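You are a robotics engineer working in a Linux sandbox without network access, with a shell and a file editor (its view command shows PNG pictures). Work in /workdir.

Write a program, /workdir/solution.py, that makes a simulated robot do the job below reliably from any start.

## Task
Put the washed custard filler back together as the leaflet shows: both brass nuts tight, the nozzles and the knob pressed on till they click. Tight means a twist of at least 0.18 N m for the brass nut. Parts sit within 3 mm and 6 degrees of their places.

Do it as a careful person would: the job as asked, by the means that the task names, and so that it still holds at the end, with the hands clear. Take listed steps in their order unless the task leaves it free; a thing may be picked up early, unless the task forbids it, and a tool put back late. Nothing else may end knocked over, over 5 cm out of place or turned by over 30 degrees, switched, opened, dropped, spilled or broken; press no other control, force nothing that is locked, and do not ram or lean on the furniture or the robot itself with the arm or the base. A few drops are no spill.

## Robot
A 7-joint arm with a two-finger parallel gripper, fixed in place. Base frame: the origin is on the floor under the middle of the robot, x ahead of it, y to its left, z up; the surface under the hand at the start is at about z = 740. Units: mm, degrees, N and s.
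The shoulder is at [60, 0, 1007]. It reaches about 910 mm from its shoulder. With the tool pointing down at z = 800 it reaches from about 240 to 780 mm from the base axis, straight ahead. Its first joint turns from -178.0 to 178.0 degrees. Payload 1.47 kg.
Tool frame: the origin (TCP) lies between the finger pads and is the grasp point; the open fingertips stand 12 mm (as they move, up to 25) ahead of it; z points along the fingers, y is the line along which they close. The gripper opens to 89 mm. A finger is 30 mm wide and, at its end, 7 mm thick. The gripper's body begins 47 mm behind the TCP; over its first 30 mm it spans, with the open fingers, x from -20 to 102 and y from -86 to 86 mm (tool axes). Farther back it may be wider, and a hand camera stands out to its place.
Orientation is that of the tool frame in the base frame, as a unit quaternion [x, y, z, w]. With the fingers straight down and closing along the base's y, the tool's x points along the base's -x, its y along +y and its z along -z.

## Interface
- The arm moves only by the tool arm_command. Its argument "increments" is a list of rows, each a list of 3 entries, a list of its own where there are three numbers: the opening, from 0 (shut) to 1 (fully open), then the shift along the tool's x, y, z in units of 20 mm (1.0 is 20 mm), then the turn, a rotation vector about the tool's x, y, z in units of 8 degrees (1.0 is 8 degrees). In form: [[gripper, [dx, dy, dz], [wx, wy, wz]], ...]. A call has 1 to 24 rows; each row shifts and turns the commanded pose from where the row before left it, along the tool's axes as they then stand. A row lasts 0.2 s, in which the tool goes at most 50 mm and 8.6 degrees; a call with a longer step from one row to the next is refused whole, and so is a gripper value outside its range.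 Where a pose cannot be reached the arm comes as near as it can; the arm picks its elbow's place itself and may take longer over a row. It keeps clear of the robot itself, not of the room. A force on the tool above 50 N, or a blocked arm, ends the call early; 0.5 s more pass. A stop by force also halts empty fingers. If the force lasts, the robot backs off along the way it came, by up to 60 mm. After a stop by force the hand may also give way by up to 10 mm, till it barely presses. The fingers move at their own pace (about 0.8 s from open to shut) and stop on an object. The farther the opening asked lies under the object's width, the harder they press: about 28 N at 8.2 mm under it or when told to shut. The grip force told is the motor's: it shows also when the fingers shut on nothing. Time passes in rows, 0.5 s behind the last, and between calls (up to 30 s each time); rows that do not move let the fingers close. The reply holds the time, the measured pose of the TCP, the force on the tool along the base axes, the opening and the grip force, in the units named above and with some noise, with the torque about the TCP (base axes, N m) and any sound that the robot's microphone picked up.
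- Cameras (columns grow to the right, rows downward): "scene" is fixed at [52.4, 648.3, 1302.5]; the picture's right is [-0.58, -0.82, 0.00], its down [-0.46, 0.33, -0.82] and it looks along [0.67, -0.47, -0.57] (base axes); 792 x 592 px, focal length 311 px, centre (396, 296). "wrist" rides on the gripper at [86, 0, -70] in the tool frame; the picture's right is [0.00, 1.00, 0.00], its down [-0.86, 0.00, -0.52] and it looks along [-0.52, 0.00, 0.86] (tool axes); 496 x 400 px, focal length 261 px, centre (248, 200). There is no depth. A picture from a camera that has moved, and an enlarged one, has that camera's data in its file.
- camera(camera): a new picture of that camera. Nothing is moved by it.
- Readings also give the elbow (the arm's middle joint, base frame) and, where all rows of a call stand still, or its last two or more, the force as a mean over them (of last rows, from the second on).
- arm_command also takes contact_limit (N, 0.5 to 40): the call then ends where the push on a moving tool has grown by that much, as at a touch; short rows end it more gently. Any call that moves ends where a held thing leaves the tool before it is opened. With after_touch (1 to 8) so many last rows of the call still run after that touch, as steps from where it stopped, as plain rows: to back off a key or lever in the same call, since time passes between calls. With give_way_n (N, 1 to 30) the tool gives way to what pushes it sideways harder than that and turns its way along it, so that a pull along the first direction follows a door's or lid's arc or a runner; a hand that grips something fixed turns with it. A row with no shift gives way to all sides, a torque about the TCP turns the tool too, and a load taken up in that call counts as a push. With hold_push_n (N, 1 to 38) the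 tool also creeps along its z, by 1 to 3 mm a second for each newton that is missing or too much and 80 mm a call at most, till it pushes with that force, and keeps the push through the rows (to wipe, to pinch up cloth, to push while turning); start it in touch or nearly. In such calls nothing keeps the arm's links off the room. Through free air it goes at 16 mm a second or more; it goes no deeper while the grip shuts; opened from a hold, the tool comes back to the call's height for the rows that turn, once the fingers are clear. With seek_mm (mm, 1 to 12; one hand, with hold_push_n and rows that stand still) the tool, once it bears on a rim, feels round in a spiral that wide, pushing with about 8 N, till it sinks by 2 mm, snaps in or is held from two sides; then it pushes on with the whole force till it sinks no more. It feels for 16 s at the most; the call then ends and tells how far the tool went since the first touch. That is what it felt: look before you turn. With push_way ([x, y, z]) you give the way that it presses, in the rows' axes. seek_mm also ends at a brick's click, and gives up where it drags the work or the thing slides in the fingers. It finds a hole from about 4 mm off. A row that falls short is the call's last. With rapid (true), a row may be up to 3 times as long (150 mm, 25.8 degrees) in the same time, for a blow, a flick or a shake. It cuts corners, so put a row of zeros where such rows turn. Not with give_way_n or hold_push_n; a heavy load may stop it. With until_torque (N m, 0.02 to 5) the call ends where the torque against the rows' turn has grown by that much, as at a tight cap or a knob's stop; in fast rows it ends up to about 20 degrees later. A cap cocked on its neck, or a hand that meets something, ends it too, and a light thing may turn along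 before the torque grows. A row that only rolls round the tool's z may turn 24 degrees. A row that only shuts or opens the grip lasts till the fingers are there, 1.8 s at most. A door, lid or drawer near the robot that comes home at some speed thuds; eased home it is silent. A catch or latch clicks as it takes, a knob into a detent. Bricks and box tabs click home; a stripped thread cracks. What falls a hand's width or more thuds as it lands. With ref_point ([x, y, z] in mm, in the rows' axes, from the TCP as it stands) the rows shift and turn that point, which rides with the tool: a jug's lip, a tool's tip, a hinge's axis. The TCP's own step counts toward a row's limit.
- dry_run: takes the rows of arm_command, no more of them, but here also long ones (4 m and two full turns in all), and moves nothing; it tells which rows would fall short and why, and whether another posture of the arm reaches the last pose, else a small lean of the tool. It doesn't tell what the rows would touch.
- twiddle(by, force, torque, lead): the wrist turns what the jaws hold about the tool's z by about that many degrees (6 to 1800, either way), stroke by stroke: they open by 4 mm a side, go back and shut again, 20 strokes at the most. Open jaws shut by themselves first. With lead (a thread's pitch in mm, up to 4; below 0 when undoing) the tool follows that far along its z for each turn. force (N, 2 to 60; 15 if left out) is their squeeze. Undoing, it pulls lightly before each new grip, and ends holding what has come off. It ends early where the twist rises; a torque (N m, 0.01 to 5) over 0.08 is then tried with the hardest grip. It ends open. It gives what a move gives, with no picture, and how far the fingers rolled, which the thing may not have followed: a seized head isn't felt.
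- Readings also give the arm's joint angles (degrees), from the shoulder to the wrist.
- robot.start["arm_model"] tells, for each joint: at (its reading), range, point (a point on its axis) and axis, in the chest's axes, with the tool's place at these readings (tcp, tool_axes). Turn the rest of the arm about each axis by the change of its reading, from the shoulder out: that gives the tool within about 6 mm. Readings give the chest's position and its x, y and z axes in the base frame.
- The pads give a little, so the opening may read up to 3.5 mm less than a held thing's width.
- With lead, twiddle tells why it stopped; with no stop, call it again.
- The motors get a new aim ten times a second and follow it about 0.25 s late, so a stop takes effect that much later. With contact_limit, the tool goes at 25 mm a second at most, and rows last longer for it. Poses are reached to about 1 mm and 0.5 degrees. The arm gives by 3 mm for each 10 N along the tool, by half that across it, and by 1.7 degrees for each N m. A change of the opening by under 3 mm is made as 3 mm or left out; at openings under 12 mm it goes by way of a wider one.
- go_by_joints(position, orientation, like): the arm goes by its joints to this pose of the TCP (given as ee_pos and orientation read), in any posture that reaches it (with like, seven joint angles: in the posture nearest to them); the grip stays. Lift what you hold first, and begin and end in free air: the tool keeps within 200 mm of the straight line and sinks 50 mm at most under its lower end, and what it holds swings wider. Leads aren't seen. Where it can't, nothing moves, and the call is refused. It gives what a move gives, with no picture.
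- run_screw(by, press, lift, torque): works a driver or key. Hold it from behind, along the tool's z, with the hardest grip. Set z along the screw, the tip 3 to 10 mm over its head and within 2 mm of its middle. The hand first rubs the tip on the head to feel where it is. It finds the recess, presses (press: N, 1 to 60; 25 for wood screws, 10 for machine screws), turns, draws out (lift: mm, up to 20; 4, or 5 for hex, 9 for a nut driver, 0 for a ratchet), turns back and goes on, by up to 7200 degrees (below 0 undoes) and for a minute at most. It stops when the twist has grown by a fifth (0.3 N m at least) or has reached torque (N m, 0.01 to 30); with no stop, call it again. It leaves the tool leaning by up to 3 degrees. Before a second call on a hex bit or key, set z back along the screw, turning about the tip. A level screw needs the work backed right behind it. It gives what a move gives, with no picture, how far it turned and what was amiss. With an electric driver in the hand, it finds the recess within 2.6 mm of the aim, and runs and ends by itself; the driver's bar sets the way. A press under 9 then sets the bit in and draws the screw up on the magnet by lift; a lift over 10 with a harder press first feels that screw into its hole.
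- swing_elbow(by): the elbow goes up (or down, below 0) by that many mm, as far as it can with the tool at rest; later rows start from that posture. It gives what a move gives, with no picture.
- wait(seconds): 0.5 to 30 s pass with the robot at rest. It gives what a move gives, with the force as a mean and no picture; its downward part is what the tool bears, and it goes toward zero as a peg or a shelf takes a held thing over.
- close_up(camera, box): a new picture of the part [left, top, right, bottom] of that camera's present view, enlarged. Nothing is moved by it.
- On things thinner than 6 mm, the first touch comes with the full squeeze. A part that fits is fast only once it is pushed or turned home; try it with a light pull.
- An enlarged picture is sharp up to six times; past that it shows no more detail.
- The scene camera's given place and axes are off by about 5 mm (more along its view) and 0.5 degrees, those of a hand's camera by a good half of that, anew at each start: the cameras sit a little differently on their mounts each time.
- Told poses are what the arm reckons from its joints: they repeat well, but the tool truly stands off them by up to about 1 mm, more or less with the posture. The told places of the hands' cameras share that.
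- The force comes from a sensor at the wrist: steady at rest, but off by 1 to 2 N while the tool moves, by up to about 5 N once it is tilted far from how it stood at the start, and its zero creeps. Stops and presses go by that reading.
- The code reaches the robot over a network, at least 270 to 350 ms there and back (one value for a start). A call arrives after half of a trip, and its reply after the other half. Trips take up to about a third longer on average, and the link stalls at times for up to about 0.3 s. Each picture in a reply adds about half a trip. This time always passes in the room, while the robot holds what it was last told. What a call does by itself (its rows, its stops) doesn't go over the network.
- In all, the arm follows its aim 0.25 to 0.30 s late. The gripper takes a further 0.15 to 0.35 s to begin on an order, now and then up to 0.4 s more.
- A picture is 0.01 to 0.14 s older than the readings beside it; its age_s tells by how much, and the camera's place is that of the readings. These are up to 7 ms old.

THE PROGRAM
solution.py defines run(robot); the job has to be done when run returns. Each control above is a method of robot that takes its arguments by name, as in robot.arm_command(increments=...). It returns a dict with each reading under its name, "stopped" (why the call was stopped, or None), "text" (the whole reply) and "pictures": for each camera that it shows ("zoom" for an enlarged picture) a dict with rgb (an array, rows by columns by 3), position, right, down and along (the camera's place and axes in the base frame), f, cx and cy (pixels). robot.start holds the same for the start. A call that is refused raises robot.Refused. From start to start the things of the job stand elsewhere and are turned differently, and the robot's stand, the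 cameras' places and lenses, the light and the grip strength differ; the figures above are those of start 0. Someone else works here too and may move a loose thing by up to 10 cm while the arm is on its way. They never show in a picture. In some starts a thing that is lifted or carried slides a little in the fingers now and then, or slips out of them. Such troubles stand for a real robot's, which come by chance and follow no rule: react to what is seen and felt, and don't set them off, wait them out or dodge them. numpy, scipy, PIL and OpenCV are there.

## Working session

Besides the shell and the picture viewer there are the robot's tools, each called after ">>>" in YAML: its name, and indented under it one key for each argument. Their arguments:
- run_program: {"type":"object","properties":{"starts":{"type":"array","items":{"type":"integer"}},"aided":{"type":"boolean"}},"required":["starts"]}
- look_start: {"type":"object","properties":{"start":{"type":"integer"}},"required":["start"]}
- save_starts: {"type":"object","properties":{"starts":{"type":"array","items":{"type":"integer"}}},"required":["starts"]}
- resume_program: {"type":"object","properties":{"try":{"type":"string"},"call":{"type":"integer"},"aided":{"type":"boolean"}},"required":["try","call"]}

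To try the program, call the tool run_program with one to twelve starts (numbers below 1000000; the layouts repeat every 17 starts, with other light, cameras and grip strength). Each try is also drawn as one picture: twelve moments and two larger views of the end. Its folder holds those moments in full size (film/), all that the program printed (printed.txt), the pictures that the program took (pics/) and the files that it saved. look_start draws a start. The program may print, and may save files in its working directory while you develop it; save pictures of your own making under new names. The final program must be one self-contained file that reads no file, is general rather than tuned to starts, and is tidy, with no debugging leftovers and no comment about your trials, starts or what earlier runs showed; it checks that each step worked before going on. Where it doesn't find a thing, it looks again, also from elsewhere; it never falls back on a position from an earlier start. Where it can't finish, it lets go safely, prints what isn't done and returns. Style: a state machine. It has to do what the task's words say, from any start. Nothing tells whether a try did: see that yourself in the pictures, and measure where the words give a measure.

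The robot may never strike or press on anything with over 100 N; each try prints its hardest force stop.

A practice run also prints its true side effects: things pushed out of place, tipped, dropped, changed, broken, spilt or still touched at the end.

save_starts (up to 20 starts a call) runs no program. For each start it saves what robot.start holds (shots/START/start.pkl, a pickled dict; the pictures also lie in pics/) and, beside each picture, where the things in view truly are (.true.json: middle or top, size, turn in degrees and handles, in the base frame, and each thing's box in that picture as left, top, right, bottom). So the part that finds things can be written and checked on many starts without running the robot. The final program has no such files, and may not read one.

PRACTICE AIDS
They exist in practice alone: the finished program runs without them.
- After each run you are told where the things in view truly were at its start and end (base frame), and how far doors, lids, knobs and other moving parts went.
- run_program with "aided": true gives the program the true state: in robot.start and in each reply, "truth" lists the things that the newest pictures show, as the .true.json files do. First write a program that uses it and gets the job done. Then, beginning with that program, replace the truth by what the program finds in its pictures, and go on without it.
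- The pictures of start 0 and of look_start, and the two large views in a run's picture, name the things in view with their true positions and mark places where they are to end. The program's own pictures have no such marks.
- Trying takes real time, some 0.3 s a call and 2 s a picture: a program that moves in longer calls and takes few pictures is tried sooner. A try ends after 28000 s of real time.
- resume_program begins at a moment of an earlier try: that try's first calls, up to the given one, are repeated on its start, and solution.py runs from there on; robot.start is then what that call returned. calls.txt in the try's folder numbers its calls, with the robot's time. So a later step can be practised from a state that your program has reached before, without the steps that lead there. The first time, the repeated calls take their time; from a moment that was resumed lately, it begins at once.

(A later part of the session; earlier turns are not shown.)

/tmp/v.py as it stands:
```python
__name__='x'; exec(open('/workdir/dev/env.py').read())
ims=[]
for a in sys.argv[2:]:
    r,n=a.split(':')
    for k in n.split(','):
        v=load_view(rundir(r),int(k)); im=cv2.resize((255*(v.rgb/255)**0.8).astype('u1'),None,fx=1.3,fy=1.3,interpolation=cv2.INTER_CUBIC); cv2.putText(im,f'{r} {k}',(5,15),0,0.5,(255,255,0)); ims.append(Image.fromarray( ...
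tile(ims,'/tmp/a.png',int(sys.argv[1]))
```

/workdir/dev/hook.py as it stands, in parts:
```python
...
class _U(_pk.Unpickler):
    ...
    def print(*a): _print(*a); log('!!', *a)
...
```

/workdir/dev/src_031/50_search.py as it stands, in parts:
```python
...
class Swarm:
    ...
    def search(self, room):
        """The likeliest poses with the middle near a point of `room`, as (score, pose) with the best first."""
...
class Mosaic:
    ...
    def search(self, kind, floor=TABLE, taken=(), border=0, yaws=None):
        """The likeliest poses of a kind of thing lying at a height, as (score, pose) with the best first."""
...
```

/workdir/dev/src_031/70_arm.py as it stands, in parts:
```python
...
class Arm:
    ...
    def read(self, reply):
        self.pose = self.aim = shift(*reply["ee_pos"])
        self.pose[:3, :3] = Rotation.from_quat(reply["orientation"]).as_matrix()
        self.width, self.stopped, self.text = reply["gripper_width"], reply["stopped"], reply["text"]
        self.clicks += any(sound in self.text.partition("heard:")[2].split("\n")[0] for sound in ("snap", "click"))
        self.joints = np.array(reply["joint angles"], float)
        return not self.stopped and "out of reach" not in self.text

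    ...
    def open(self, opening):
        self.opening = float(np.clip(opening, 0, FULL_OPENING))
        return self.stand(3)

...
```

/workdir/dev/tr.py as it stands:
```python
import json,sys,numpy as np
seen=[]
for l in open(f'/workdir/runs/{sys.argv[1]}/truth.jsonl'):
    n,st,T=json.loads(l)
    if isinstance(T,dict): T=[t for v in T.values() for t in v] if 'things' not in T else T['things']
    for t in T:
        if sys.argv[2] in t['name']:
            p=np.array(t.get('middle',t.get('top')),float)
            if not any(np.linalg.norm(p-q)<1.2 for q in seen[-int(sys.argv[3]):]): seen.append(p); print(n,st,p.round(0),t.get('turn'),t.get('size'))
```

```bash
cd /workdir && python3 dev/tr.py 033_start144 nut 4; grep "INJECTED" -B1 runs/033_start144/log.txt | cut -c1-100 | grep -v '^--'; python3 dev/tr.py 033_start155 rotor 4;  python3 dev/tr.py 033_start153 cover 1
```

```text
1 sweep nan None [26.0, 26.0, 14.0]
1 sweep nan None [26.0, 26.0, 14.0]
2 sweep nan None [26.0, 26.0, 14.0]
2 sweep nan None [26.0, 26.0, 14.0]
3 sweep nan None [26.0, 26.0, 14.0]
3 sweep nan None [26.0, 26.0, 14.0]
4 sweep nan None [26.0, 26.0, 14.0]
4 sweep nan None [26.0, 26.0, 14.0]
5 sweep nan None [26.0, 26.0, 14.0]
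5 sweep nan None [26.0, 26.0, 14.0]
6 sweep nan None [26.0, 26.0, 14.0]
6 sweep nan None [26.0, 26.0, 14.0]
7 sweep nan None [26.0, 26.0, 14.0]
7 sweep nan None [26.0, 26.0, 14.0]
8 sweep nan None [26.0, 26.0, 14.0]
8 sweep nan None [26.0, 26.0, 14.0]
9 sweep nan None [26.0, 26.0, 14.0]
9 sweep nan None [26.0, 26.0, 14.0]
10 sweep nan None [26.0, 26.0, 14.0]
10 sweep nan None [26.0, 26.0, 14.0]
11 sweep nan None [26.0, 26.0, 14.0]
11 sweep nan None [26.0, 26.0, 14.0]
12 sweep nan None [26.0, 26.0, 14.0]
12 sweep nan None [26.0, 26.0, 14.0]
13 sweep nan None [26.0, 26.0, 14.0]
13 sweep nan None [26.0, 26.0, 14.0]
14 sweep nan None [26.0, 26.0, 14.0]
14 sweep nan None [26.0, 26.0, 14.0]
15 sweep nan None [26.0, 26.0, 14.0]
15 sweep nan None [26.0, 26.0, 14.0]
16 sweep nan None [26.0, 26.0, 14.0]
16 sweep nan None [26.0, 26.0, 14.0]
17 sweep nan None [26.0, 26.0, 14.0]
17 sweep nan None [26.0, 26.0, 14.0]
18 sweep nan None [26.0, 26.0, 14.0]
18 sweep nan None [26.0, 26.0, 14.0]
19 sweep nan None [26.0, 26.0, 14.0]
19 sweep nan None [26.0, 26.0, 14.0]
20 sweep nan None [26.0, 26.0, 14.0]
20 sweep nan None [26.0, 26.0, 14.0]
21 sweep nan None [26.0, 26.0, 14.0]
21 sweep nan None [26.0, 26.0, 14.0]
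22 sweep nan None [26.0, 26.0, 14.0]
22 sweep nan None [26.0, 26.0, 14.0]
23 sweep nan None [26.0, 26.0, 14.0]
23 sweep nan None [26.0, 26.0, 14.0]
24 sweep nan None [26.0, 26.0, 14.0]
24 sweep nan None [26.0, 26.0, 14.0]
25 sweep nan None [26.0, 26.0, 14.0]
25 sweep nan None [26.0, 26.0, 14.0]
26 sweep nan None [26.0, 26.0, 14.0]
26 sweep nan None [26.0, 26.0, 14.0]
27 sweep nan None [26.0, 26.0, 14.0]
27 sweep nan None [26.0, 26.0, 14.0]
28 sweep nan None [26.0, 26.0, 14.0]
28 sweep nan None [26.0, 26.0, 14.0]
29 sweep nan None [26.0, 26.0, 14.0]
29 sweep nan None [26.0, 26.0, 14.0]
30 sweep nan None [26.0, 26.0, 14.0]
30 sweep nan None [26.0, 26.0, 14.0]
31 sweep nan None [26.0, 26.0, 14.0]
31 sweep nan None [26.0, 26.0, 14.0]
32 sweep nan None [26.0, 26.0, 14.0]
32 sweep nan None [26.0, 26.0, 14.0]
33 sweep nan None [26.0, 26.0, 14.0]
33 sweep nan None [26.0, 26.0, 14.0]
34 sweep nan None [26.0, 26.0, 14.0]
34 sweep nan None [26.0, 26.0, 14.0]
35 sweep nan None [26.0, 26.0, 14.0]
35 sweep nan None [26.0, 26.0, 14.0]
36 sweep nan None [26.0, 26.0, 14.0]
36 sweep nan None [26.0, 26.0, 14.0]
37 calibrate nan None [26.0, 26.0, 14.0]
37 calibrate nan None [26.0, 26.0, 14.0]
38 calibrate nan None [26.0, 26.0, 14.0]
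38 calibrate nan None [26.0, 26.0, 14.0]
39 calibrate nan None [26.0, 26.0, 14.0]
39 calibrate nan None [26.0, 26.0, 14.0]
40 calibrate nan None [26.0, 26.0, 14.0]
40 calibrate nan None [26.0, 26.0, 14.0]
41 calibrate nan None [26.0, 26.0, 14.0]
41 calibrate nan None [26.0, 26.0, 14.0]
42 calibrate nan None [26.0, 26.0, 14.0]
42 calibrate nan None [26.0, 26.0, 14.0]
43 calibrate nan None [26.0, 26.0, 14.0]
43 calibrate nan None [26.0, 26.0, 14.0]
44 calibrate nan None [26.0, 26.0, 14.0]
44 calibrate nan None [26.0, 26.0, 14.0]
45 calibrate nan None [26.0, 26.0, 14.0]
45 calibrate nan None [26.0, 26.0, 14.0]
46 calibrate nan None [26.0, 26.0, 14.0]
46 calibrate nan None [26.0, 26.0, 14.0]
47 calibrate nan None [26.0, 26.0, 14.0]
47 calibrate nan None [26.0, 26.0, 14.0]
48 calibrate nan None [26.0, 26.0, 14.0]
48 calibrate nan None [26.0, 26.0, 14.0]
49 approach nan None [26.0, 26.0, 14.0]
49 approach nan None [26.0, 26.0, 14.0]
50 approach nan None [26.0, 26.0, 14.0]
50 approach nan None [26.0, 26.0, 14.0]
51 approach nan None [26.0, 26.0, 14.0]
51 approach nan None [26.0, 26.0, 14.0]
52 approach nan None [26.0, 26.0, 14.0]
52 approach nan None [26.0, 26.0, 14.0]
53 pick nan None [26.0, 26.0, 14.0]
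53 pick nan None [26.0, 26.0, 14.0]
54 recover nan None [26.0, 26.0, 14.0]
54 recover nan None [26.0, 26.0, 14.0]
55 recover nan None [26.0, 26.0, 14.0]
55 recover nan None [26.0, 26.0, 14.0]
56 recover nan None [26.0, 26.0, 14.0]
56 recover nan None [26.0, 26.0, 14.0]
57 search nan None [26.0, 26.0, 14.0]
57 search nan None [26.0, 26.0, 14.0]
58 search nan None [26.0, 26.0, 14.0]
58 search nan None [26.0, 26.0, 14.0]
59 search nan None [26.0, 26.0, 14.0]
59 search nan None [26.0, 26.0, 14.0]
60 search nan None [26.0, 26.0, 14.0]
60 search nan None [26.0, 26.0, 14.0]
61 search nan None [26.0, 26.0, 14.0]
61 search nan None [26.0, 26.0, 14.0]
62 search nan None [26.0, 26.0, 14.0]
62 search nan None [26.0, 26.0, 14.0]
63 search nan None [26.0, 26.0, 14.0]
63 search nan None [26.0, 26.0, 14.0]
64 search nan None [26.0, 26.0, 14.0]
64 search nan None [26.0, 26.0, 14.0]
65 approach nan None [26.0, 26.0, 14.0]
65 approach nan None [26.0, 26.0, 14.0]
66 approach nan None [26.0, 26.0, 14.0]
66 approach nan None [26.0, 26.0, 14.0]
67 approach nan None [26.0, 26.0, 14.0]
67 approach nan None [26.0, 26.0, 14.0]
68 approach nan None [26.0, 26.0, 14.0]
68 approach nan None [26.0, 26.0, 14.0]
69 pick nan None [26.0, 26.0, 14.0]
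69 pick nan None [26.0, 26.0, 14.0]
70 pick nan None [26.0, 26.0, 14.0]
70 pick nan None [26.0, 26.0, 14.0]
71 pick nan None [26.0, 26.0, 14.0]
71 pick nan None [26.0, 26.0, 14.0]
72 lift nan None [26.0, 26.0, 14.0]
72 lift nan None [26.0, 26.0, 14.0]
73 lift nan None [26.0, 26.0, 14.0]
73 lift nan None [26.0, 26.0, 14.0]
74 carry nan None [26.0, 26.0, 14.0]
74 carry nan None [26.0, 26.0, 14.0]
75 carry nan None [26.0, 26.0, 14.0]
75 carry nan None [26.0, 26.0, 14.0]
76 carry nan None [26.0, 26.0, 14.0]
76 carry nan None [26.0, 26.0, 14.0]
77 carry nan None [26.0, 26.0, 14.0]
77 carry nan None [26.0, 26.0, 14.0]
78 carry nan None [26.0, 26.0, 14.0]
78 carry nan None [26.0, 26.0, 14.0]
79 recover nan None [26.0, 26.0, 14.0]
79 recover nan None [26.0, 26.0, 14.0]
80 recover nan None [26.0, 26.0, 14.0]
80 recover nan None [26.0, 26.0, 14.0]
81 recover nan None [26.0, 26.0, 14.0]
81 recover nan None [26.0, 26.0, 14.0]
82 search nan None [26.0, 26.0, 14.0]
82 search nan None [26.0, 26.0, 14.0]
83 search nan None [26.0, 26.0, 14.0]
83 search nan None [26.0, 26.0, 14.0]
84 search nan None [26.0, 26.0, 14.0]
84 search nan None [26.0, 26.0, 14.0]
85 search nan None [26.0, 26.0, 14.0]
85 search nan None [26.0, 26.0, 14.0]
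86 search nan None [26.0, 26.0, 14.0]
86 search nan None [26.0, 26.0, 14.0]
87 search nan None [26.0, 26.0, 14.0]
87 search nan None [26.0, 26.0, 14.0]
88 search nan None [26.0, 26.0, 14.0]
88 search nan None [26.0, 26.0, 14.0]
89 search nan None [26.0, 26.0, 14.0]
89 search nan None [26.0, 26.0, 14.0]
90 approach nan None [26.0, 26.0, 14.0]
90 approach nan None [26.0, 26.0, 14.0]
91 approach nan None [26.0, 26.0, 14.0]
91 approach nan None [26.0, 26.0, 14.0]
92 approach nan None [26.0, 26.0, 14.0]
92 approach nan None [26.0, 26.0, 14.0]
93 approach nan None [26.0, 26.0, 14.0]
93 approach nan None [26.0, 26.0, 14.0]
94 pick nan None [26.0, 26.0, 14.0]
94 pick nan None [26.0, 26.0, 14.0]
95 pick nan None [26.0, 26.0, 14.0]
95 pick nan None [26.0, 26.0, 14.0]
96 pick nan None [26.0, 26.0, 14.0]
96 pick nan None [26.0, 26.0, 14.0]
97 lift nan None [26.0, 26.0, 14.0]
97 lift nan None [26.0, 26.0, 14.0]
98 lift nan None [26.0, 26.0, 14.0]
98 lift nan None [26.0, 26.0, 14.0]
99 carry nan None [26.0, 26.0, 14.0]
99 carry nan None [26.0, 26.0, 14.0]
100 carry nan None [26.0, 26.0, 14.0]
100 carry nan None [26.0, 26.0, 14.0]
101 align nan None [26.0, 26.0, 14.0]
101 align nan None [26.0, 26.0, 14.0]
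102 align nan None [26.0, 26.0, 14.0]
102 align nan None [26.0, 26.0, 14.0]
103 align nan None [26.0, 26.0, 14.0]
103 align nan None [26.0, 26.0, 14.0]
104 insert nan None [26.0, 26.0, 14.0]
104 insert nan None [26.0, 26.0, 14.0]
105 insert nan None [26.0, 26.0, 14.0]
105 insert nan None [26.0, 26.0, 14.0]
106 insert nan None [26.0, 26.0, 14.0]
106 insert nan None [26.0, 26.0, 14.0]
107 press_down nan None [26.0, 26.0, 14.0]
107 press_down nan None [26.0, 26.0, 14.0]
108 press_down nan None [26.0, 26.0, 14.0]
108 press_down nan None [26.0, 26.0, 14.0]
109 press_down nan None [26.0, 26.0, 14.0]
109 press_down nan None [26.0, 26.0, 14.0]
110 press_down nan None [26.0, 26.0, 14.0]
110 press_down nan None [26.0, 26.0, 14.0]
111 press_down nan None [26.0, 26.0, 14.0]
111 press_down nan None [26.0, 26.0, 14.0]
112 press_down nan None [26.0, 26.0, 14.0]
112 press_down nan None [26.0, 26.0, 14.0]
113 press_down nan None [26.0, 26.0, 14.0]
113 press_down nan None [26.0, 26.0, 14.0]
114 release nan None [26.0, 26.0, 14.0]
114 release nan None [26.0, 26.0, 14.0]
115 release nan None [26.0, 26.0, 14.0]
115 release nan None [26.0, 26.0, 14.0]
116 verify nan None [26.0, 26.0, 14.0]
116 verify nan None [26.0, 26.0, 14.0]
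117 approach nan None [26.0, 26.0, 14.0]
117 approach nan None [26.0, 26.0, 14.0]
118 approach nan None [26.0, 26.0, 14.0]
118 approach nan None [26.0, 26.0, 14.0]
119 approach nan None [26.0, 26.0, 14.0]
119 approach nan None [26.0, 26.0, 14.0]
120 approach nan None [26.0, 26.0, 14.0]
120 approach nan None [26.0, 26.0, 14.0]
121 approach nan None [26.0, 26.0, 14.0]
121 approach nan None [26.0, 26.0, 14.0]
122 pick nan None [26.0, 26.0, 14.0]
122 pick nan None [26.0, 26.0, 14.0]
123 pick nan None [26.0, 26.0, 14.0]
123 pick nan None [26.0, 26.0, 14.0]
124 pick nan None [26.0, 26.0, 14.0]
124 pick nan None [26.0, 26.0, 14.0]
125 lift nan None [26.0, 26.0, 14.0]
125 lift nan None [26.0, 26.0, 14.0]
126 lift nan None [26.0, 26.0, 14.0]
126 lift nan None [26.0, 26.0, 14.0]
127 carry nan None [26.0, 26.0, 14.0]
127 carry nan None [26.0, 26.0, 14.0]
128 carry nan None [26.0, 26.0, 14.0]
128 carry nan None [26.0, 26.0, 14.0]
129 carry nan None [26.0, 26.0, 14.0]
129 carry nan None [26.0, 26.0, 14.0]
130 carry nan None [26.0, 26.0, 14.0]
130 carry nan None [26.0, 26.0, 14.0]
131 carry nan None [26.0, 26.0, 14.0]
131 carry nan None [26.0, 26.0, 14.0]
132 recover nan None [26.0, 26.0, 14.0]
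132 recover nan None [26.0, 26.0, 14.0]
133 recover nan None [26.0, 26.0, 14.0]
133 recover nan None [26.0, 26.0, 14.0]
134 recover nan None [26.0, 26.0, 14.0]
134 recover nan None [26.0, 26.0, 14.0]
135 search nan None [26.0, 26.0, 14.0]
135 search nan None [26.0, 26.0, 14.0]
136 search nan None [26.0, 26.0, 14.0]
136 search nan None [26.0, 26.0, 14.0]
137 search nan None [26.0, 26.0, 14.0]
137 search nan None [26.0, 26.0, 14.0]
138 search nan None [26.0, 26.0, 14.0]
138 search nan None [26.0, 26.0, 14.0]
139 search nan None [26.0, 26.0, 14.0]
139 search nan None [26.0, 26.0, 14.0]
140 search nan None [26.0, 26.0, 14.0]
140 search nan None [26.0, 26.0, 14.0]
141 approach nan None [26.0, 26.0, 14.0]
141 approach nan None [26.0, 26.0, 14.0]
142 approach nan None [26.0, 26.0, 14.0]
142 approach nan None [26.0, 26.0, 14.0]
143 approach nan None [26.0, 26.0, 14.0]
143 approach nan None [26.0, 26.0, 14.0]
144 approach nan None [26.0, 26.0, 14.0]
144 approach nan None [26.0, 26.0, 14.0]
145 pick nan None [26.0, 26.0, 14.0]
145 pick nan None [26.0, 26.0, 14.0]
146 pick nan None [26.0, 26.0, 14.0]
146 pick nan None [26.0, 26.0, 14.0]
147 pick nan None [26.0, 26.0, 14.0]
147 pick nan None [26.0, 26.0, 14.0]
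148 lift nan None [26.0, 26.0, 14.0]
148 lift nan None [26.0, 26.0, 14.0]
149 lift nan None [26.0, 26.0, 14.0]
149 lift nan None [26.0, 26.0, 14.0]
150 carry nan None [26.0, 26.0, 14.0]
150 carry nan None [26.0, 26.0, 14.0]
151 carry nan None [26.0, 26.0, 14.0]
151 carry nan None [26.0, 26.0, 14.0]
152 align nan None [26.0, 26.0, 14.0]
152 align nan None [26.0, 26.0, 14.0]
153 align nan None [26.0, 26.0, 14.0]
153 align nan None [26.0, 26.0, 14.0]
154 align nan None [26.0, 26.0, 14.0]
154 align nan None [26.0, 26.0, 14.0]
155 insert nan None [26.0, 26.0, 14.0]
155 insert nan None [26.0, 26.0, 14.0]
156 rub_in nan None [26.0, 26.0, 14.0]
156 rub_in nan None [26.0, 26.0, 14.0]
157 rub_in nan None [26.0, 26.0, 14.0]
157 rub_in nan None [26.0, 26.0, 14.0]
158 rub_in nan None [26.0, 26.0, 14.0]
158 rub_in nan None [26.0, 26.0, 14.0]
159 rub_in nan None [26.0, 26.0, 14.0]
159 rub_in nan None [26.0, 26.0, 14.0]
160 release nan None [26.0, 26.0, 14.0]
160 release nan None [26.0, 26.0, 14.0]
161 release nan None [26.0, 26.0, 14.0]
161 release nan None [26.0, 26.0, 14.0]
162 verify nan None [26.0, 26.0, 14.0]
162 verify nan None [26.0, 26.0, 14.0]
163 approach nan None [26.0, 26.0, 14.0]
163 approach nan None [26.0, 26.0, 14.0]
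164 approach nan None [26.0, 26.0, 14.0]
164 approach nan None [26.0, 26.0, 14.0]
165 approach nan None [26.0, 26.0, 14.0]
165 approach nan None [26.0, 26.0, 14.0]
166 approach nan None [26.0, 26.0, 14.0]
166 approach nan None [26.0, 26.0, 14.0]
167 approach nan None [26.0, 26.0, 14.0]
167 approach nan None [26.0, 26.0, 14.0]
168 pick nan None [26.0, 26.0, 14.0]
168 pick nan None [26.0, 26.0, 14.0]
169 pick nan None [26.0, 26.0, 14.0]
169 pick nan None [26.0, 26.0, 14.0]
170 pick nan None [26.0, 26.0, 14.0]
170 pick nan None [26.0, 26.0, 14.0]
171 lift nan None [26.0, 26.0, 14.0]
171 lift nan None [26.0, 26.0, 14.0]
172 lift nan None [26.0, 26.0, 14.0]
172 lift nan None [26.0, 26.0, 14.0]
173 carry nan None [26.0, 26.0, 14.0]
173 carry nan None [26.0, 26.0, 14.0]
174 carry nan None [26.0, 26.0, 14.0]
174 carry nan None [26.0, 26.0, 14.0]
175 carry nan None [26.0, 26.0, 14.0]
175 carry nan None [26.0, 26.0, 14.0]
176 carry nan None [26.0, 26.0, 14.0]
176 carry nan None [26.0, 26.0, 14.0]
177 carry nan None [26.0, 26.0, 14.0]
177 carry nan None [26.0, 26.0, 14.0]
178 recover nan None [26.0, 26.0, 14.0]
178 recover nan None [26.0, 26.0, 14.0]
179 recover nan None [26.0, 26.0, 14.0]
179 recover nan None [26.0, 26.0, 14.0]
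180 recover nan None [26.0, 26.0, 14.0]
180 recover nan None [26.0, 26.0, 14.0]
181 search nan None [26.0, 26.0, 14.0]
181 search nan None [26.0, 26.0, 14.0]
182 search nan None [26.0, 26.0, 14.0]
182 search nan None [26.0, 26.0, 14.0]
183 search nan None [26.0, 26.0, 14.0]
183 search nan None [26.0, 26.0, 14.0]
184 search nan None [26.0, 26.0, 14.0]
184 search nan None [26.0, 26.0, 14.0]
185 search nan None [26.0, 26.0, 14.0]
185 search nan None [26.0, 26.0, 14.0]
186 search nan None [26.0, 26.0, 14.0]
186 search nan None [26.0, 26.0, 14.0]
187 approach nan None [26.0, 26.0, 14.0]
187 approach nan None [26.0, 26.0, 14.0]
188 approach nan None [26.0, 26.0, 14.0]
188 approach nan None [26.0, 26.0, 14.0]
189 approach nan None [26.0, 26.0, 14.0]
189 approach nan None [26.0, 26.0, 14.0]
190 recover nan None [26.0, 26.0, 14.0]
190 recover nan None [26.0, 26.0, 14.0]
191 recover nan None [26.0, 26.0, 14.0]
191 recover nan None [26.0, 26.0, 14.0]
192 recover nan None [26.0, 26.0, 14.0]
192 recover nan None [26.0, 26.0, 14.0]
193 search nan None [26.0, 26.0, 14.0]
193 search nan None [26.0, 26.0, 14.0]
194 search nan None [26.0, 26.0, 14.0]
194 search nan None [26.0, 26.0, 14.0]
195 search nan None [26.0, 26.0, 14.0]
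< truncated lines 390-3022 >
...e [146.0, 58.0, 24.0]
307 search nan None [146.0, 58.0, 24.0]
308 search nan None [146.0, 58.0, 24.0]
309 search nan None [146.0, 58.0, 24.0]
310 search nan None [146.0, 58.0, 24.0]
311 search nan None [146.0, 58.0, 24.0]
312 approach nan None [146.0, 58.0, 24.0]
313 approach nan None [146.0, 58.0, 24.0]
314 approach nan None [146.0, 58.0, 24.0]
315 approach nan None [146.0, 58.0, 24.0]
316 approach nan None [146.0, 58.0, 24.0]
317 pick nan None [146.0, 58.0, 24.0]
318 pick nan None [146.0, 58.0, 24.0]
319 pick nan None [146.0, 58.0, 24.0]
320 lift nan None [146.0, 58.0, 24.0]
321 lift nan None [146.0, 58.0, 24.0]
322 carry nan None [146.0, 58.0, 24.0]
323 carry nan None [146.0, 58.0, 24.0]
324 align nan None [146.0, 58.0, 24.0]
325 align nan None [146.0, 58.0, 24.0]
326 align nan None [146.0, 58.0, 24.0]
327 insert nan None [146.0, 58.0, 24.0]
328 release nan None [146.0, 58.0, 24.0]
329 release nan None [146.0, 58.0, 24.0]
330 verify nan None [146.0, 58.0, 24.0]
331 approach nan None [146.0, 58.0, 24.0]
332 approach nan None [146.0, 58.0, 24.0]
333 approach nan None [146.0, 58.0, 24.0]
334 approach nan None [146.0, 58.0, 24.0]
335 approach nan None [146.0, 58.0, 24.0]
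336 approach nan None [146.0, 58.0, 24.0]
337 approach nan None [146.0, 58.0, 24.0]
338 pick nan None [146.0, 58.0, 24.0]
339 pick nan None [146.0, 58.0, 24.0]
340 pick nan None [146.0, 58.0, 24.0]
341 lift nan None [146.0, 58.0, 24.0]
342 lift nan None [146.0, 58.0, 24.0]
343 carry nan None [146.0, 58.0, 24.0]
344 carry nan None [146.0, 58.0, 24.0]
345 carry nan None [146.0, 58.0, 24.0]
346 carry nan None [146.0, 58.0, 24.0]
347 carry nan None [146.0, 58.0, 24.0]
348 recover nan None [146.0, 58.0, 24.0]
349 recover nan None [146.0, 58.0, 24.0]
350 recover nan None [146.0, 58.0, 24.0]
351 search nan None [146.0, 58.0, 24.0]
352 search nan None [146.0, 58.0, 24.0]
353 search nan None [146.0, 58.0, 24.0]
354 search nan None [146.0, 58.0, 24.0]
355 search nan None [146.0, 58.0, 24.0]
356 search nan None [146.0, 58.0, 24.0]
357 recover nan None [146.0, 58.0, 24.0]
358 sweep nan None [146.0, 58.0, 24.0]
359 sweep nan None [146.0, 58.0, 24.0]
360 sweep nan None [146.0, 58.0, 24.0]
361 sweep nan None [146.0, 58.0, 24.0]
362 sweep nan None [146.0, 58.0, 24.0]
363 sweep nan None [146.0, 58.0, 24.0]
364 sweep nan None [146.0, 58.0, 24.0]
365 sweep nan None [146.0, 58.0, 24.0]
366 sweep nan None [146.0, 58.0, 24.0]
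367 sweep nan None [146.0, 58.0, 24.0]
368 sweep nan None [146.0, 58.0, 24.0]
369 sweep nan None [146.0, 58.0, 24.0]
370 sweep nan None [146.0, 58.0, 24.0]
371 sweep nan None [146.0, 58.0, 24.0]
372 sweep nan None [146.0, 58.0, 24.0]
373 sweep nan None [146.0, 58.0, 24.0]
374 sweep nan None [146.0, 58.0, 24.0]
375 sweep nan None [146.0, 58.0, 24.0]
376 sweep nan None [146.0, 58.0, 24.0]
377 sweep nan None [146.0, 58.0, 24.0]
378 sweep nan None [146.0, 58.0, 24.0]
379 sweep nan None [146.0, 58.0, 24.0]
380 sweep nan None [146.0, 58.0, 24.0]
381 sweep nan None [146.0, 58.0, 24.0]
382 sweep nan None [146.0, 58.0, 24.0]
383 sweep nan None [146.0, 58.0, 24.0]
384 sweep nan None [146.0, 58.0, 24.0]
385 sweep nan None [146.0, 58.0, 24.0]
386 sweep nan None [146.0, 58.0, 24.0]
387 sweep nan None [146.0, 58.0, 24.0]
388 sweep nan None [146.0, 58.0, 24.0]
389 sweep nan None [146.0, 58.0, 24.0]
390 sweep nan None [146.0, 58.0, 24.0]
391 sweep nan None [146.0, 58.0, 24.0]
392 sweep nan None [146.0, 58.0, 24.0]
393 sweep nan None [146.0, 58.0, 24.0]
394 search nan None [146.0, 58.0, 24.0]
395 search nan None [146.0, 58.0, 24.0]
396 search nan None [146.0, 58.0, 24.0]
397 search nan None [146.0, 58.0, 24.0]
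398 search nan None [146.0, 58.0, 24.0]
399 search nan None [146.0, 58.0, 24.0]
400 recover nan None [146.0, 58.0, 24.0]
401 sweep nan None [146.0, 58.0, 24.0]
402 sweep nan None [146.0, 58.0, 24.0]
403 sweep nan None [146.0, 58.0, 24.0]
404 sweep nan None [146.0, 58.0, 24.0]
405 sweep nan None [146.0, 58.0, 24.0]
406 sweep nan None [146.0, 58.0, 24.0]
407 sweep nan None [146.0, 58.0, 24.0]
408 sweep nan None [146.0, 58.0, 24.0]
409 sweep nan None [146.0, 58.0, 24.0]
410 sweep nan None [146.0, 58.0, 24.0]
411 sweep nan None [146.0, 58.0, 24.0]
412 sweep nan None [146.0, 58.0, 24.0]
413 sweep nan None [146.0, 58.0, 24.0]
414 sweep nan None [146.0, 58.0, 24.0]
415 sweep nan None [146.0, 58.0, 24.0]
416 sweep nan None [146.0, 58.0, 24.0]
417 sweep nan None [146.0, 58.0, 24.0]
418 sweep nan None [146.0, 58.0, 24.0]
419 sweep nan None [146.0, 58.0, 24.0]
420 sweep nan None [146.0, 58.0, 24.0]
421 sweep nan None [146.0, 58.0, 24.0]
422 sweep nan None [146.0, 58.0, 24.0]
423 sweep nan None [146.0, 58.0, 24.0]
424 sweep nan None [146.0, 58.0, 24.0]
425 sweep nan None [146.0, 58.0, 24.0]
426 sweep nan None [146.0, 58.0, 24.0]
427 sweep nan None [146.0, 58.0, 24.0]
428 sweep nan None [146.0, 58.0, 24.0]
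429 sweep nan None [146.0, 58.0, 24.0]
430 sweep nan None [146.0, 58.0, 24.0]
431 sweep nan None [146.0, 58.0, 24.0]
432 sweep nan None [146.0, 58.0, 24.0]
433 sweep nan None [146.0, 58.0, 24.0]
434 sweep nan None [146.0, 58.0, 24.0]
435 sweep nan None [146.0, 58.0, 24.0]
436 sweep nan None [146.0, 58.0, 24.0]
437 search nan None [146.0, 58.0, 24.0]
438 search nan None [146.0, 58.0, 24.0]
439 search nan None [146.0, 58.0, 24.0]
440 search nan None [146.0, 58.0, 24.0]
441 search nan None [146.0, 58.0, 24.0]
442 search nan None [146.0, 58.0, 24.0]
443 recover nan None [146.0, 58.0, 24.0]
444 sweep nan None [146.0, 58.0, 24.0]
445 sweep nan None [146.0, 58.0, 24.0]
446 sweep nan None [146.0, 58.0, 24.0]
447 sweep nan None [146.0, 58.0, 24.0]
448 sweep nan None [146.0, 58.0, 24.0]
449 sweep nan None [146.0, 58.0, 24.0]
450 sweep nan None [146.0, 58.0, 24.0]
451 sweep nan None [146.0, 58.0, 24.0]
452 sweep nan None [146.0, 58.0, 24.0]
453 sweep nan None [146.0, 58.0, 24.0]
454 sweep nan None [146.0, 58.0, 24.0]
455 sweep nan None [146.0, 58.0, 24.0]
456 sweep nan None [146.0, 58.0, 24.0]
457 sweep nan None [146.0, 58.0, 24.0]
458 sweep nan None [146.0, 58.0, 24.0]
459 sweep nan None [146.0, 58.0, 24.0]
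460 sweep nan None [146.0, 58.0, 24.0]
461 sweep nan None [146.0, 58.0, 24.0]
462 sweep nan None [146.0, 58.0, 24.0]
463 sweep nan None [146.0, 58.0, 24.0]
464 sweep nan None [146.0, 58.0, 24.0]
465 sweep nan None [146.0, 58.0, 24.0]
466 sweep nan None [146.0, 58.0, 24.0]
467 sweep nan None [146.0, 58.0, 24.0]
468 sweep nan None [146.0, 58.0, 24.0]
469 sweep nan None [146.0, 58.0, 24.0]
470 sweep nan None [146.0, 58.0, 24.0]
471 sweep nan None [146.0, 58.0, 24.0]
472 sweep nan None [146.0, 58.0, 24.0]
473 sweep nan None [146.0, 58.0, 24.0]
474 sweep nan None [146.0, 58.0, 24.0]
475 sweep nan None [146.0, 58.0, 24.0]
476 sweep nan None [146.0, 58.0, 24.0]
477 sweep nan None [146.0, 58.0, 24.0]
478 sweep nan None [146.0, 58.0, 24.0]
479 sweep nan None [146.0, 58.0, 24.0]
480 search nan None [146.0, 58.0, 24.0]
481 search nan None [146.0, 58.0, 24.0]
482 search nan None [146.0, 58.0, 24.0]
483 search nan None [146.0, 58.0, 24.0]
484 search nan None [146.0, 58.0, 24.0]
485 search nan None [146.0, 58.0, 24.0]
486 recover nan None [146.0, 58.0, 24.0]
487 sweep nan None [146.0, 58.0, 24.0]
488 sweep nan None [146.0, 58.0, 24.0]
489 sweep nan None [146.0, 58.0, 24.0]
490 sweep nan None [146.0, 58.0, 24.0]
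491 sweep nan None [146.0, 58.0, 24.0]
492 sweep nan None [146.0, 58.0, 24.0]
493 sweep nan None [146.0, 58.0, 24.0]
494 sweep nan None [146.0, 58.0, 24.0]
495 sweep nan None [146.0, 58.0, 24.0]
496 sweep nan None [146.0, 58.0, 24.0]
497 sweep nan None [146.0, 58.0, 24.0]
498 sweep nan None [146.0, 58.0, 24.0]
499 sweep nan None [146.0, 58.0, 24.0]
500 sweep nan None [146.0, 58.0, 24.0]
501 sweep nan None [146.0, 58.0, 24.0]
502 sweep nan None [146.0, 58.0, 24.0]
503 sweep nan None [146.0, 58.0, 24.0]
504 sweep nan None [146.0, 58.0, 24.0]
505 sweep nan None [146.0, 58.0, 24.0]
506 sweep nan None [146.0, 58.0, 24.0]
507 sweep nan None [146.0, 58.0, 24.0]
508 sweep nan None [146.0, 58.0, 24.0]
509 sweep nan None [146.0, 58.0, 24.0]
510 sweep nan None [146.0, 58.0, 24.0]
511 sweep nan None [146.0, 58.0, 24.0]
512 sweep nan None [146.0, 58.0, 24.0]
513 sweep nan None [146.0, 58.0, 24.0]
514 sweep nan None [146.0, 58.0, 24.0]
515 sweep nan None [146.0, 58.0, 24.0]
516 sweep nan None [146.0, 58.0, 24.0]
517 sweep nan None [146.0, 58.0, 24.0]
518 sweep nan None [146.0, 58.0, 24.0]
519 sweep nan None [146.0, 58.0, 24.0]
520 sweep nan None [146.0, 58.0, 24.0]
521 sweep nan None [146.0, 58.0, 24.0]
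522 sweep nan None [146.0, 58.0, 24.0]
523 search nan None [146.0, 58.0, 24.0]
524 search nan None [146.0, 58.0, 24.0]
525 search nan None [146.0, 58.0, 24.0]
526 search nan None [146.0, 58.0, 24.0]
527 search nan None [146.0, 58.0, 24.0]
528 search nan None [146.0, 58.0, 24.0]
529 recover nan None [146.0, 58.0, 24.0]
530 sweep nan None [146.0, 58.0, 24.0]
531 sweep nan None [146.0, 58.0, 24.0]
532 sweep nan None [146.0, 58.0, 24.0]
533 sweep nan None [146.0, 58.0, 24.0]
534 sweep nan None [146.0, 58.0, 24.0]
535 sweep nan None [146.0, 58.0, 24.0]
536 sweep nan None [146.0, 58.0, 24.0]
537 sweep nan None [146.0, 58.0, 24.0]
538 sweep nan None [146.0, 58.0, 24.0]
539 sweep nan None [146.0, 58.0, 24.0]
540 sweep nan None [146.0, 58.0, 24.0]
541 sweep nan None [146.0, 58.0, 24.0]
542 sweep nan None [146.0, 58.0, 24.0]
543 sweep nan None [146.0, 58.0, 24.0]
544 sweep nan None [146.0, 58.0, 24.0]
545 sweep nan None [146.0, 58.0, 24.0]
546 sweep nan None [146.0, 58.0, 24.0]
547 sweep nan None [146.0, 58.0, 24.0]
548 sweep nan None [146.0, 58.0, 24.0]
549 sweep nan None [146.0, 58.0, 24.0]
550 sweep nan None [146.0, 58.0, 24.0]
551 sweep nan None [146.0, 58.0, 24.0]
552 sweep nan None [146.0, 58.0, 24.0]
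553 sweep nan None [146.0, 58.0, 24.0]
554 sweep nan None [146.0, 58.0, 24.0]
555 sweep nan None [146.0, 58.0, 24.0]
556 sweep nan None [146.0, 58.0, 24.0]
557 sweep nan None [146.0, 58.0, 24.0]
558 sweep nan None [146.0, 58.0, 24.0]
559 sweep nan None [146.0, 58.0, 24.0]
560 sweep nan None [146.0, 58.0, 24.0]
561 sweep nan None [146.0, 58.0, 24.0]
562 sweep nan None [146.0, 58.0, 24.0]
563 sweep nan None [146.0, 58.0, 24.0]
564 sweep nan None [146.0, 58.0, 24.0]
565 sweep nan None [146.0, 58.0, 24.0]
566 search nan None [146.0, 58.0, 24.0]
567 search nan None [146.0, 58.0, 24.0]
568 search nan None [146.0, 58.0, 24.0]
569 search nan None [146.0, 58.0, 24.0]
570 search nan None [146.0, 58.0, 24.0]
571 search nan None [146.0, 58.0, 24.0]
572 approach nan None [146.0, 58.0, 24.0]
573 approach nan None [146.0, 58.0, 24.0]
574 approach nan None [146.0, 58.0, 24.0]
575 recover nan None [146.0, 58.0, 24.0]
576 recover nan None [146.0, 58.0, 24.0]
577 recover nan None [146.0, 58.0, 24.0]
578 search nan None [146.0, 58.0, 24.0]
579 search nan None [146.0, 58.0, 24.0]
580 search nan None [146.0, 58.0, 24.0]
581 search nan None [146.0, 58.0, 24.0]
582 search nan None [146.0, 58.0, 24.0]
583 search nan None [146.0, 58.0, 24.0]
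584 approach nan None [146.0, 58.0, 24.0]
585 approach nan None [146.0, 58.0, 24.0]
586 approach nan None [146.0, 58.0, 24.0]
587 approach nan None [146.0, 58.0, 24.0]
588 pick nan None [146.0, 58.0, 24.0]
589 pick nan None [146.0, 58.0, 24.0]
590 pick nan None [146.0, 58.0, 24.0]
591 lift nan None [146.0, 58.0, 24.0]
592 lift nan None [146.0, 58.0, 24.0]
593 carry nan None [146.0, 58.0, 24.0]
594 carry nan None [146.0, 58.0, 24.0]
595 align nan None [146.0, 58.0, 24.0]
596 align nan None [146.0, 58.0, 24.0]
597 align nan None [146.0, 58.0, 24.0]
598 insert nan None [146.0, 58.0, 24.0]
599 release nan None [146.0, 58.0, 24.0]
600 release nan None [146.0, 58.0, 24.0]
601 verify nan None [146.0, 58.0, 24.0]
602 approach nan None [146.0, 58.0, 24.0]
603 approach nan None [146.0, 58.0, 24.0]
604 approach nan None [146.0, 58.0, 24.0]
605 approach nan None [146.0, 58.0, 24.0]
606 pick nan None [146.0, 58.0, 24.0]
607 pick nan None [146.0, 58.0, 24.0]
608 pick nan None [146.0, 58.0, 24.0]
609 lift nan None [146.0, 58.0, 24.0]
610 lift nan None [146.0, 58.0, 24.0]
611 carry nan None [146.0, 58.0, 24.0]
612 carry nan None [146.0, 58.0, 24.0]
613 align nan None [146.0, 58.0, 24.0]
614 align nan None [146.0, 58.0, 24.0]
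615 align nan None [146.0, 58.0, 24.0]
616 insert nan None [146.0, 58.0, 24.0]
617 screw nan None [146.0, 58.0, 24.0]
618 screw nan None [146.0, 58.0, 24.0]
619 approach nan None [146.0, 58.0, 24.0]
620 approach nan None [146.0, 58.0, 24.0]
621 approach nan None [146.0, 58.0, 24.0]
622 approach nan None [146.0, 58.0, 24.0]
623 pick nan None [146.0, 58.0, 24.0]
624 pick nan None [146.0, 58.0, 24.0]
625 pick nan None [146.0, 58.0, 24.0]
626 lift nan None [146.0, 58.0, 24.0]
627 lift nan None [146.0, 58.0, 24.0]
628 carry nan None [146.0, 58.0, 24.0]
629 carry nan None [146.0, 58.0, 24.0]
630 align nan None [146.0, 58.0, 24.0]
631 align nan None [146.0, 58.0, 24.0]
632 align nan None [146.0, 58.0, 24.0]
633 insert nan None [146.0, 58.0, 24.0]
634 insert nan None [146.0, 58.0, 24.0]
635 insert nan None [146.0, 58.0, 24.0]
636 screw nan None [146.0, 58.0, 24.0]
637 screw nan None [146.0, 58.0, 24.0]
638 approach nan None [146.0, 58.0, 24.0]
639 approach nan None [146.0, 58.0, 24.0]
640 approach nan None [146.0, 58.0, 24.0]
641 approach nan None [146.0, 58.0, 24.0]
642 pick nan None [146.0, 58.0, 24.0]
643 pick nan None [146.0, 58.0, 24.0]
644 pick nan None [146.0, 58.0, 24.0]
645 lift nan None [146.0, 58.0, 24.0]
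646 lift nan None [146.0, 58.0, 24.0]
647 carry nan None [146.0, 58.0, 24.0]
648 carry nan None [146.0, 58.0, 24.0]
649 carry nan None [146.0, 58.0, 24.0]
650 carry nan None [146.0, 58.0, 24.0]
651 recover nan None [146.0, 58.0, 24.0]
652 recover nan None [146.0, 58.0, 24.0]
653 recover nan None [146.0, 58.0, 24.0]
654 search nan None [146.0, 58.0, 24.0]
655 search nan None [146.0, 58.0, 24.0]
656 search nan None [146.0, 58.0, 24.0]
657 search nan None [146.0, 58.0, 24.0]
658 search nan None [146.0, 58.0, 24.0]
659 search nan None [146.0, 58.0, 24.0]
660 search nan None [146.0, 58.0, 24.0]
661 search nan None [146.0, 58.0, 24.0]
662 approach nan None [146.0, 58.0, 24.0]
663 approach nan None [146.0, 58.0, 24.0]
664 approach nan None [146.0, 58.0, 24.0]
665 approach nan None [146.0, 58.0, 24.0]
666 approach nan None [146.0, 58.0, 24.0]
667 pick nan None [146.0, 58.0, 24.0]
668 pick nan None [146.0, 58.0, 24.0]
669 pick nan None [146.0, 58.0, 24.0]
670 lift nan None [146.0, 58.0, 24.0]
671 lift nan None [146.0, 58.0, 24.0]
672 carry nan None [146.0, 58.0, 24.0]
673 carry nan None [146.0, 58.0, 24.0]
674 align nan None [146.0, 58.0, 24.0]
675 align nan None [146.0, 58.0, 24.0]
676 align nan None [146.0, 58.0, 24.0]
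677 align nan None [146.0, 58.0, 24.0]
678 insert nan None [146.0, 58.0, 24.0]
679 insert nan None [146.0, 58.0, 24.0]
680 insert nan None [146.0, 58.0, 24.0]
681 press_on nan None [146.0, 58.0, 24.0]
682 press_on nan None [146.0, 58.0, 24.0]
683 release nan None [146.0, 58.0, 24.0]
684 release nan None [146.0, 58.0, 24.0]
685 verify nan None [146.0, 58.0, 24.0]
```

```bash
cd /workdir && sed -i "s/t.get('middle',t.get('top'))/t['centre']/; s/t.get('turn'),t.get('size')/t['yaw'],t['tilt']/" dev/tr.py && python3 dev/tr.py 033_start150 tray 1 | tail -n +3 | head -30; echo; python3 dev/tr.py 033_start144 nut 4 | head -14; echo; python3 dev/tr.py 033_start155 rotor 4 | tail -5; echo; python3 dev/tr.py 033_start153 cover 1 | head -8
```

```text
86 carry [422.  59. 785.] 87.0 1
89 align [422.  58. 772.] 87.0 1
90 insert [422.  60. 776.] 87.0 1
91 insert [421.  60. 764.] 88.0 3
92 insert [423.  60. 764.] 87.0 3
94 recover [422.  58. 764.] 88.0 3
108 pick [420.  58. 765.] 87.0 8
110 recover [421.  58. 761.] 87.0 0
129 pick [420.  58. 763.] 87.0 4
130 lift [418.  58. 803.] 87.0 3
134 carry [422.  43. 783.] 88.0 2
136 align [421.  43. 782.] 88.0 2
137 align [423.  44. 771.] 87.0 1
138 insert [423.  44. 767.] 87.0 1
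140 insert [420.  44. 766.] 87.0 5
142 rub_in [420.  44. 764.] 87.0 4
144 rub_in [422.  45. 764.] 87.0 4

1 sweep [340. 203. 747.] -45.0 0
1 sweep [228. 309. 747.] -63.0 0
175 carry [254. 141. 396.] -91.0 6
176 carry [232. -71.   7.] -85.0 180
542 pick [341. 202. 747.] -46.0 0
543 lift [340. 202. 787.] -46.0 0
546 carry [453. 310. 904.] -68.0 0
549 align [452. 311. 890.] -68.0 1
549 align [232. -71.   7.] -85.0 180
550 insert [453. 309. 890.] -68.0 1
551 insert [451. 310. 876.] -67.0 0
628 lift [452. 310. 916.] -67.0 0
631 carry [360. 383. 903.] -39.0 2
631 carry [232. -71.   7.] -85.0 180

199 insert [426. 105. 751.] 170.0 0
199 insert [550. -13. 837.] -90.0 1
210 lift [425. 105. 791.] 170.0 0
213 carry [463.  74. 825.] 75.0 0
214 carry [482. -56. 766.] 175.0 180

1 sweep [568. 391. 765.] -93.0 0
341 lift [568. 390. 805.] -93.0 0
344 carry [571. 185. 852.] -74.0 0
345 carry [520.  26. 883.] -92.0 44
347 carry [553.  24. 851.] -96.0 64
591 lift [552.  24. 891.] -96.0 64
594 carry [505.  19. 908.] -91.0 1
597 align [505.  19. 894.] -91.0 1
```

```bash
cd /workdir && awk '/^== search step 1 .* call 111/{f=1} /^== choose step 2/{f=0} f' runs/033_start150/log.txt | grep -v "v\[[0-9]*, " | grep -E "^==|fit" | sed -E 's/ real [0-9]+ cpu [0-9]+//; s/ +/ /g; s/hold-vs.*//' | cut -c1-130 | head -70; echo; grep -E "#17[2-6] |INJECTED route drop wear" runs/033_start144/log.txt | cut -c1-120
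```

```text
== search step 1 drip tray call 111 t224.2 
== choose step 1 drip tray call 117 t231.3 
== approach step 1 drip tray call 117 t231.3 
 fit TRAY v[120] score 0.61 n164 at [420.42 61.45 749.49] moved [-0.44 -0.27 0.45] [-0.02 0.05 -0.08]
 fit TRAY v[120] score 0.61 n205 at [422.3 64.01 756.52] moved [1.45 2.3 7.36] [ 8.24 -0.32 0.8 ]
 fit TRAY v[120] score 0.61 n206 at [422.32 63.97 756.36] moved [1.46 2.26 7.2 ] [ 8.12 -0.36 0.77]
== pick step 1 drip tray call 121 t255.3 
 fit TRAY v[122] score 0.54 n142 at [422.92 61.28 749.06] moved [ 2.5 -0.17 0.01] [-0.01 -0. -0.03]
 fit TRAY v[122] score 0.64 n180 at [422.1 64.11 755.68] moved [1.68 2.67 6.19] [ 8.11 -1.03 1.23]
 fit TRAY v[122] score 0.65 n179 at [422.1 64.13 755.72] moved [1.68 2.68 6.22] [ 8.13 -1.05 1.23]
== choose step 1 drip tray call 122 t255.3 
== approach step 1 drip tray call 122 t255.3 
 fit TRAY v[125] score 0.41 n150 at [422.07 61.61 749.12] moved [-0.03 -2.52 0.07] [-0.01 -0.01 -2.26]
 fit TRAY v[125] score 0.61 n196 at [420.75 68.45 761.65] moved [-1.34 4.32 5.93] [-0.89 -6.24 0.54]
 fit TRAY v[125] score 0.80 n175 at [419.89 65.4 763.18] moved [-2.21 1.27 7.46] [-8.18 -0.63 -1.31]
== pick step 1 drip tray call 126 t261.2 
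 fit TRAY v[127] score 0.62 n183 at [417.92 67.25 763.5 ] moved [-1.97 1.85 0.32] [ 0. -0.04 0.06]
 fit TRAY v[127] score 0.75 n283 at [418.2 71.01 764.91] moved [-1.68 5.61 1.73] [-0.2 0.58 0.05]
 fit TRAY v[127] score 0.66 n184 at [417.92 71.03 766.37] moved [-1.97 5.63 3.19] [-1.53 1.4 0.01]
== lift step 1 drip tray call 129 t266.0 
 fit TRAY v[131] score 0.53 n157 at [417.62 73.35 803.95] moved [-0.96 2.33 -0.95] [-0.14 0.23 -0.5 ]
 fit TRAY v[131] score 0.50 n142 at [418.59 71.16 801.29] moved [-0. 0.14 -3.61] [-0.54 0.1 0.75]
 fit TRAY v[131] score 0.39 n125 at [418.24 68.84 815.74] moved [-0.13 -2.23 2.47] [ 0.43 -0.23 -1.02]
 fit TRAY v[131] score 0.36 n125 at [418.57 64.61 809.19] moved [-0.16 -6.44 -1.31] [0.66 0.35 0.27]
 fit TRAY v[131] score 0.54 n140 at [419.26 71.96 800.57] moved [ 0.45 0.93 -7.12] [1.25 0.91 0.67]
 fit TRAY v[131] score 0.51 n152 at [418.12 73.23 802.85] moved [0.04 2.2 0.72] [-0.01 0.19 -0.58]
 fit TRAY v[131] score 0.44 n152 at [418.23 74.25 804.58] moved [0.95 3.18 5.14] [-0.63 -0.82 -0.94]
 fit TRAY v[131] score 0.34 n146 at [416.16 70.78 789.45] moved [-0.05 -0.33 -7.4 ] [-4.4 0.14 -3.33]
== carry step 1 drip tray call 132 t267.8 
== align step 1 drip tray call 134 t271.8 
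 fit TRAY v[135] score 0.52 n171 at [420.46 57.72 784.44] moved [-0.61 -0.29 -0.2 ] [-0.28 0.27 0.18]
 fit TRAY v[135] score 0.58 n144 at [420.44 57.11 782.39] moved [-0.62 -0.89 -2.25] [ 0.78 -0. 0.13]
 fit BASE v[136] score 0.53 n228 at [487.78 53.79 808.23] moved [ 0.25 -0.32 -0.06] [-0.06 -0.04 -0.13]
 fit BASE v[136] score 0.61 n228 at [488.45 53.33 808.6 ] moved [ 0.91 -0.77 0.32] [ 0.11 0.1 -0.55]
== insert step 1 drip tray call 137 t274.6 
== rub_in step 1 drip tray call 141 t296.4 
== release step 1 drip tray call 145 t307.0 
== verify step 1 drip tray call 147 t310.2 
 fit TRAY v[148] score 0.42 n174 at [419.6 57.64 760.48] moved [-1.87 -0.12 -0.02] [ 0.03 -0.03 0.55]
 fit TRAY v[148] score 0.65 n254 at [420.17 61.08 767.66] moved [-1.3 3.32 7.16] [3.82 3.48 0.97]
== next_step step 1 drip tray call 148 t310.2 

   #174 t339.1 arm_command[20]  p[172.5, 503.0, 814.3] F[0.0, -0.2, -3.9] T[0.02, -0.01, -0.01] w58.0 g27.8 J7 103,23,-2
   #175 t342.0 arm_command[10]  p[406.4, 345.9, 917.2] F[0.0, -0.2, 0.2] T[0.04, 0.0, 0.0] w76.0 g0.1 J7 88,10,-44,117,8
INJECTED route drop wear plate 26 31 from seat 120
   #176 t343.6 arm_command[3]  p[406.6, 345.9, 917.3] F[0.03, -0.23, 0.06] T[0.02, 0.01, 0.0] w76.0 g0.0 J7 88,10,-44,11
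```

```bash
cd /workdir && export OMP_NUM_THREADS=1 && python3 /tmp/v.py 3 033_start150:127,135,148 >/dev/null; python3 - <<'E'
import glob,re,collections,numpy as np
from PIL import Image
im=Image.open('/tmp/a.png'); im.thumbnail((1300,500)); im.save('/tmp/a.png')
D=collections.defaultdict(list)
for f in sorted(glob.glob('runs/0[23]*/log.txt')):
    if int(f[5:8])<23: continue
    L=open(f).read().split('\n')
    for i,l in enumerate(L):
        if l.startswith('== verify') and i+2<len(L) and 'fit' in L[i+1] and 'fit' in L[i+2]:
            s=[float(re.search(r'score (\S+)',x)[1]) for x in L[i+1:i+3]]
            D[L[i+1].split()[1]].append((s[0],round(s[1]-s[0],2),f[5:8]+'_'+f[14:17].strip('/l')))
for k,v in D.items():
    print(k,len(v),'low',[x[0] for x in sorted(v)[:5]],'med',np.median([x[0] for x in v]),'diff',[(x[1],x[2]) for x in sorted(v,key=lambda x:-x[1])[:4]])
E
```

```text
KNOB 51 low [0.81, 0.81, 0.81, 0.82, 0.83] med 0.88 diff [(0.12, '027_83'), (0.12, '028_87'), (0.12, '028_90'), (0.12, '033_152')]
TRAY 53 low [0.42, 0.53, 0.58, 0.61, 0.62] med 0.79 diff [(0.23, '033_150'), (0.19, '028_90'), (0.18, '026_53'), (0.17, '029_95')]
WEAR_PLATE 49 low [0.33, 0.37, 0.4, 0.42, 0.45] med 0.57 diff [(0.32, '033_152'), (0.24, '026_61'), (0.23, '023_33'), (0.22, '030_143')]
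ROTOR 95 low [0.7, 0.76, 0.78, 0.78, 0.78] med 0.83 diff [(0.11, '030_147'), (0.09, '026_65'), (0.09, '027_74'), (0.09, '028_87')]
HOUSING 46 low [0.71, 0.72, 0.73, 0.74, 0.75] med 0.785 diff [(0.04, '029_89'), (0.02, '023_43'), (0.02, '023_59'), (0.02, '026_56')]
GASKET 43 low [0.65, 0.69, 0.7, 0.71, 0.72] med 0.79 diff [(0.05, '029_96'), (0.04, '027_83'), (0.02, '027_72'), (0.02, '030_149')]
COVER 42 low [0.62, 0.64, 0.65, 0.65, 0.65] med 0.705 diff [(0.04, '026_61'), (0.04, '030_140'), (0.04, '030_147'), (0.02, '023_46')]
NUT 22 low [0.57, 0.59, 0.59, 0.6, 0.6] med 0.6799999999999999 diff [(0.12, '026_65'), (0.11, '026_56'), (0.11, '026_65'), (0.09, '023_33')]
NOZZLE 78 low [0.59, 0.61, 0.63, 0.69, 0.69] med 0.75 diff [(0.15, '028_93'), (0.09, '028_74'), (0.06, '023_43'), (0.06, '027_76')]
HOPPER 35 low [0.65, 0.67, 0.69, 0.71, 0.72] med 0.78 diff [(0.03, '026_56'), (0.03, '027_73'), (0.02, '023_33'), (0.02, '027_76')]
FOLLOWER 34 low [0.37, 0.38, 0.39, 0.41, 0.43] med 0.525 diff [(0.12, '027_76'), (0.09, '023_46'), (0.06, '023_59'), (0.06, '027_68')]
LID 33 low [0.73, 0.76, 0.77, 0.78, 0.79] med 0.81 diff [(0.03, '026_56'), (0.03, '026_61'), (0.03, '026_65'), (0.03, '027_74')]
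```

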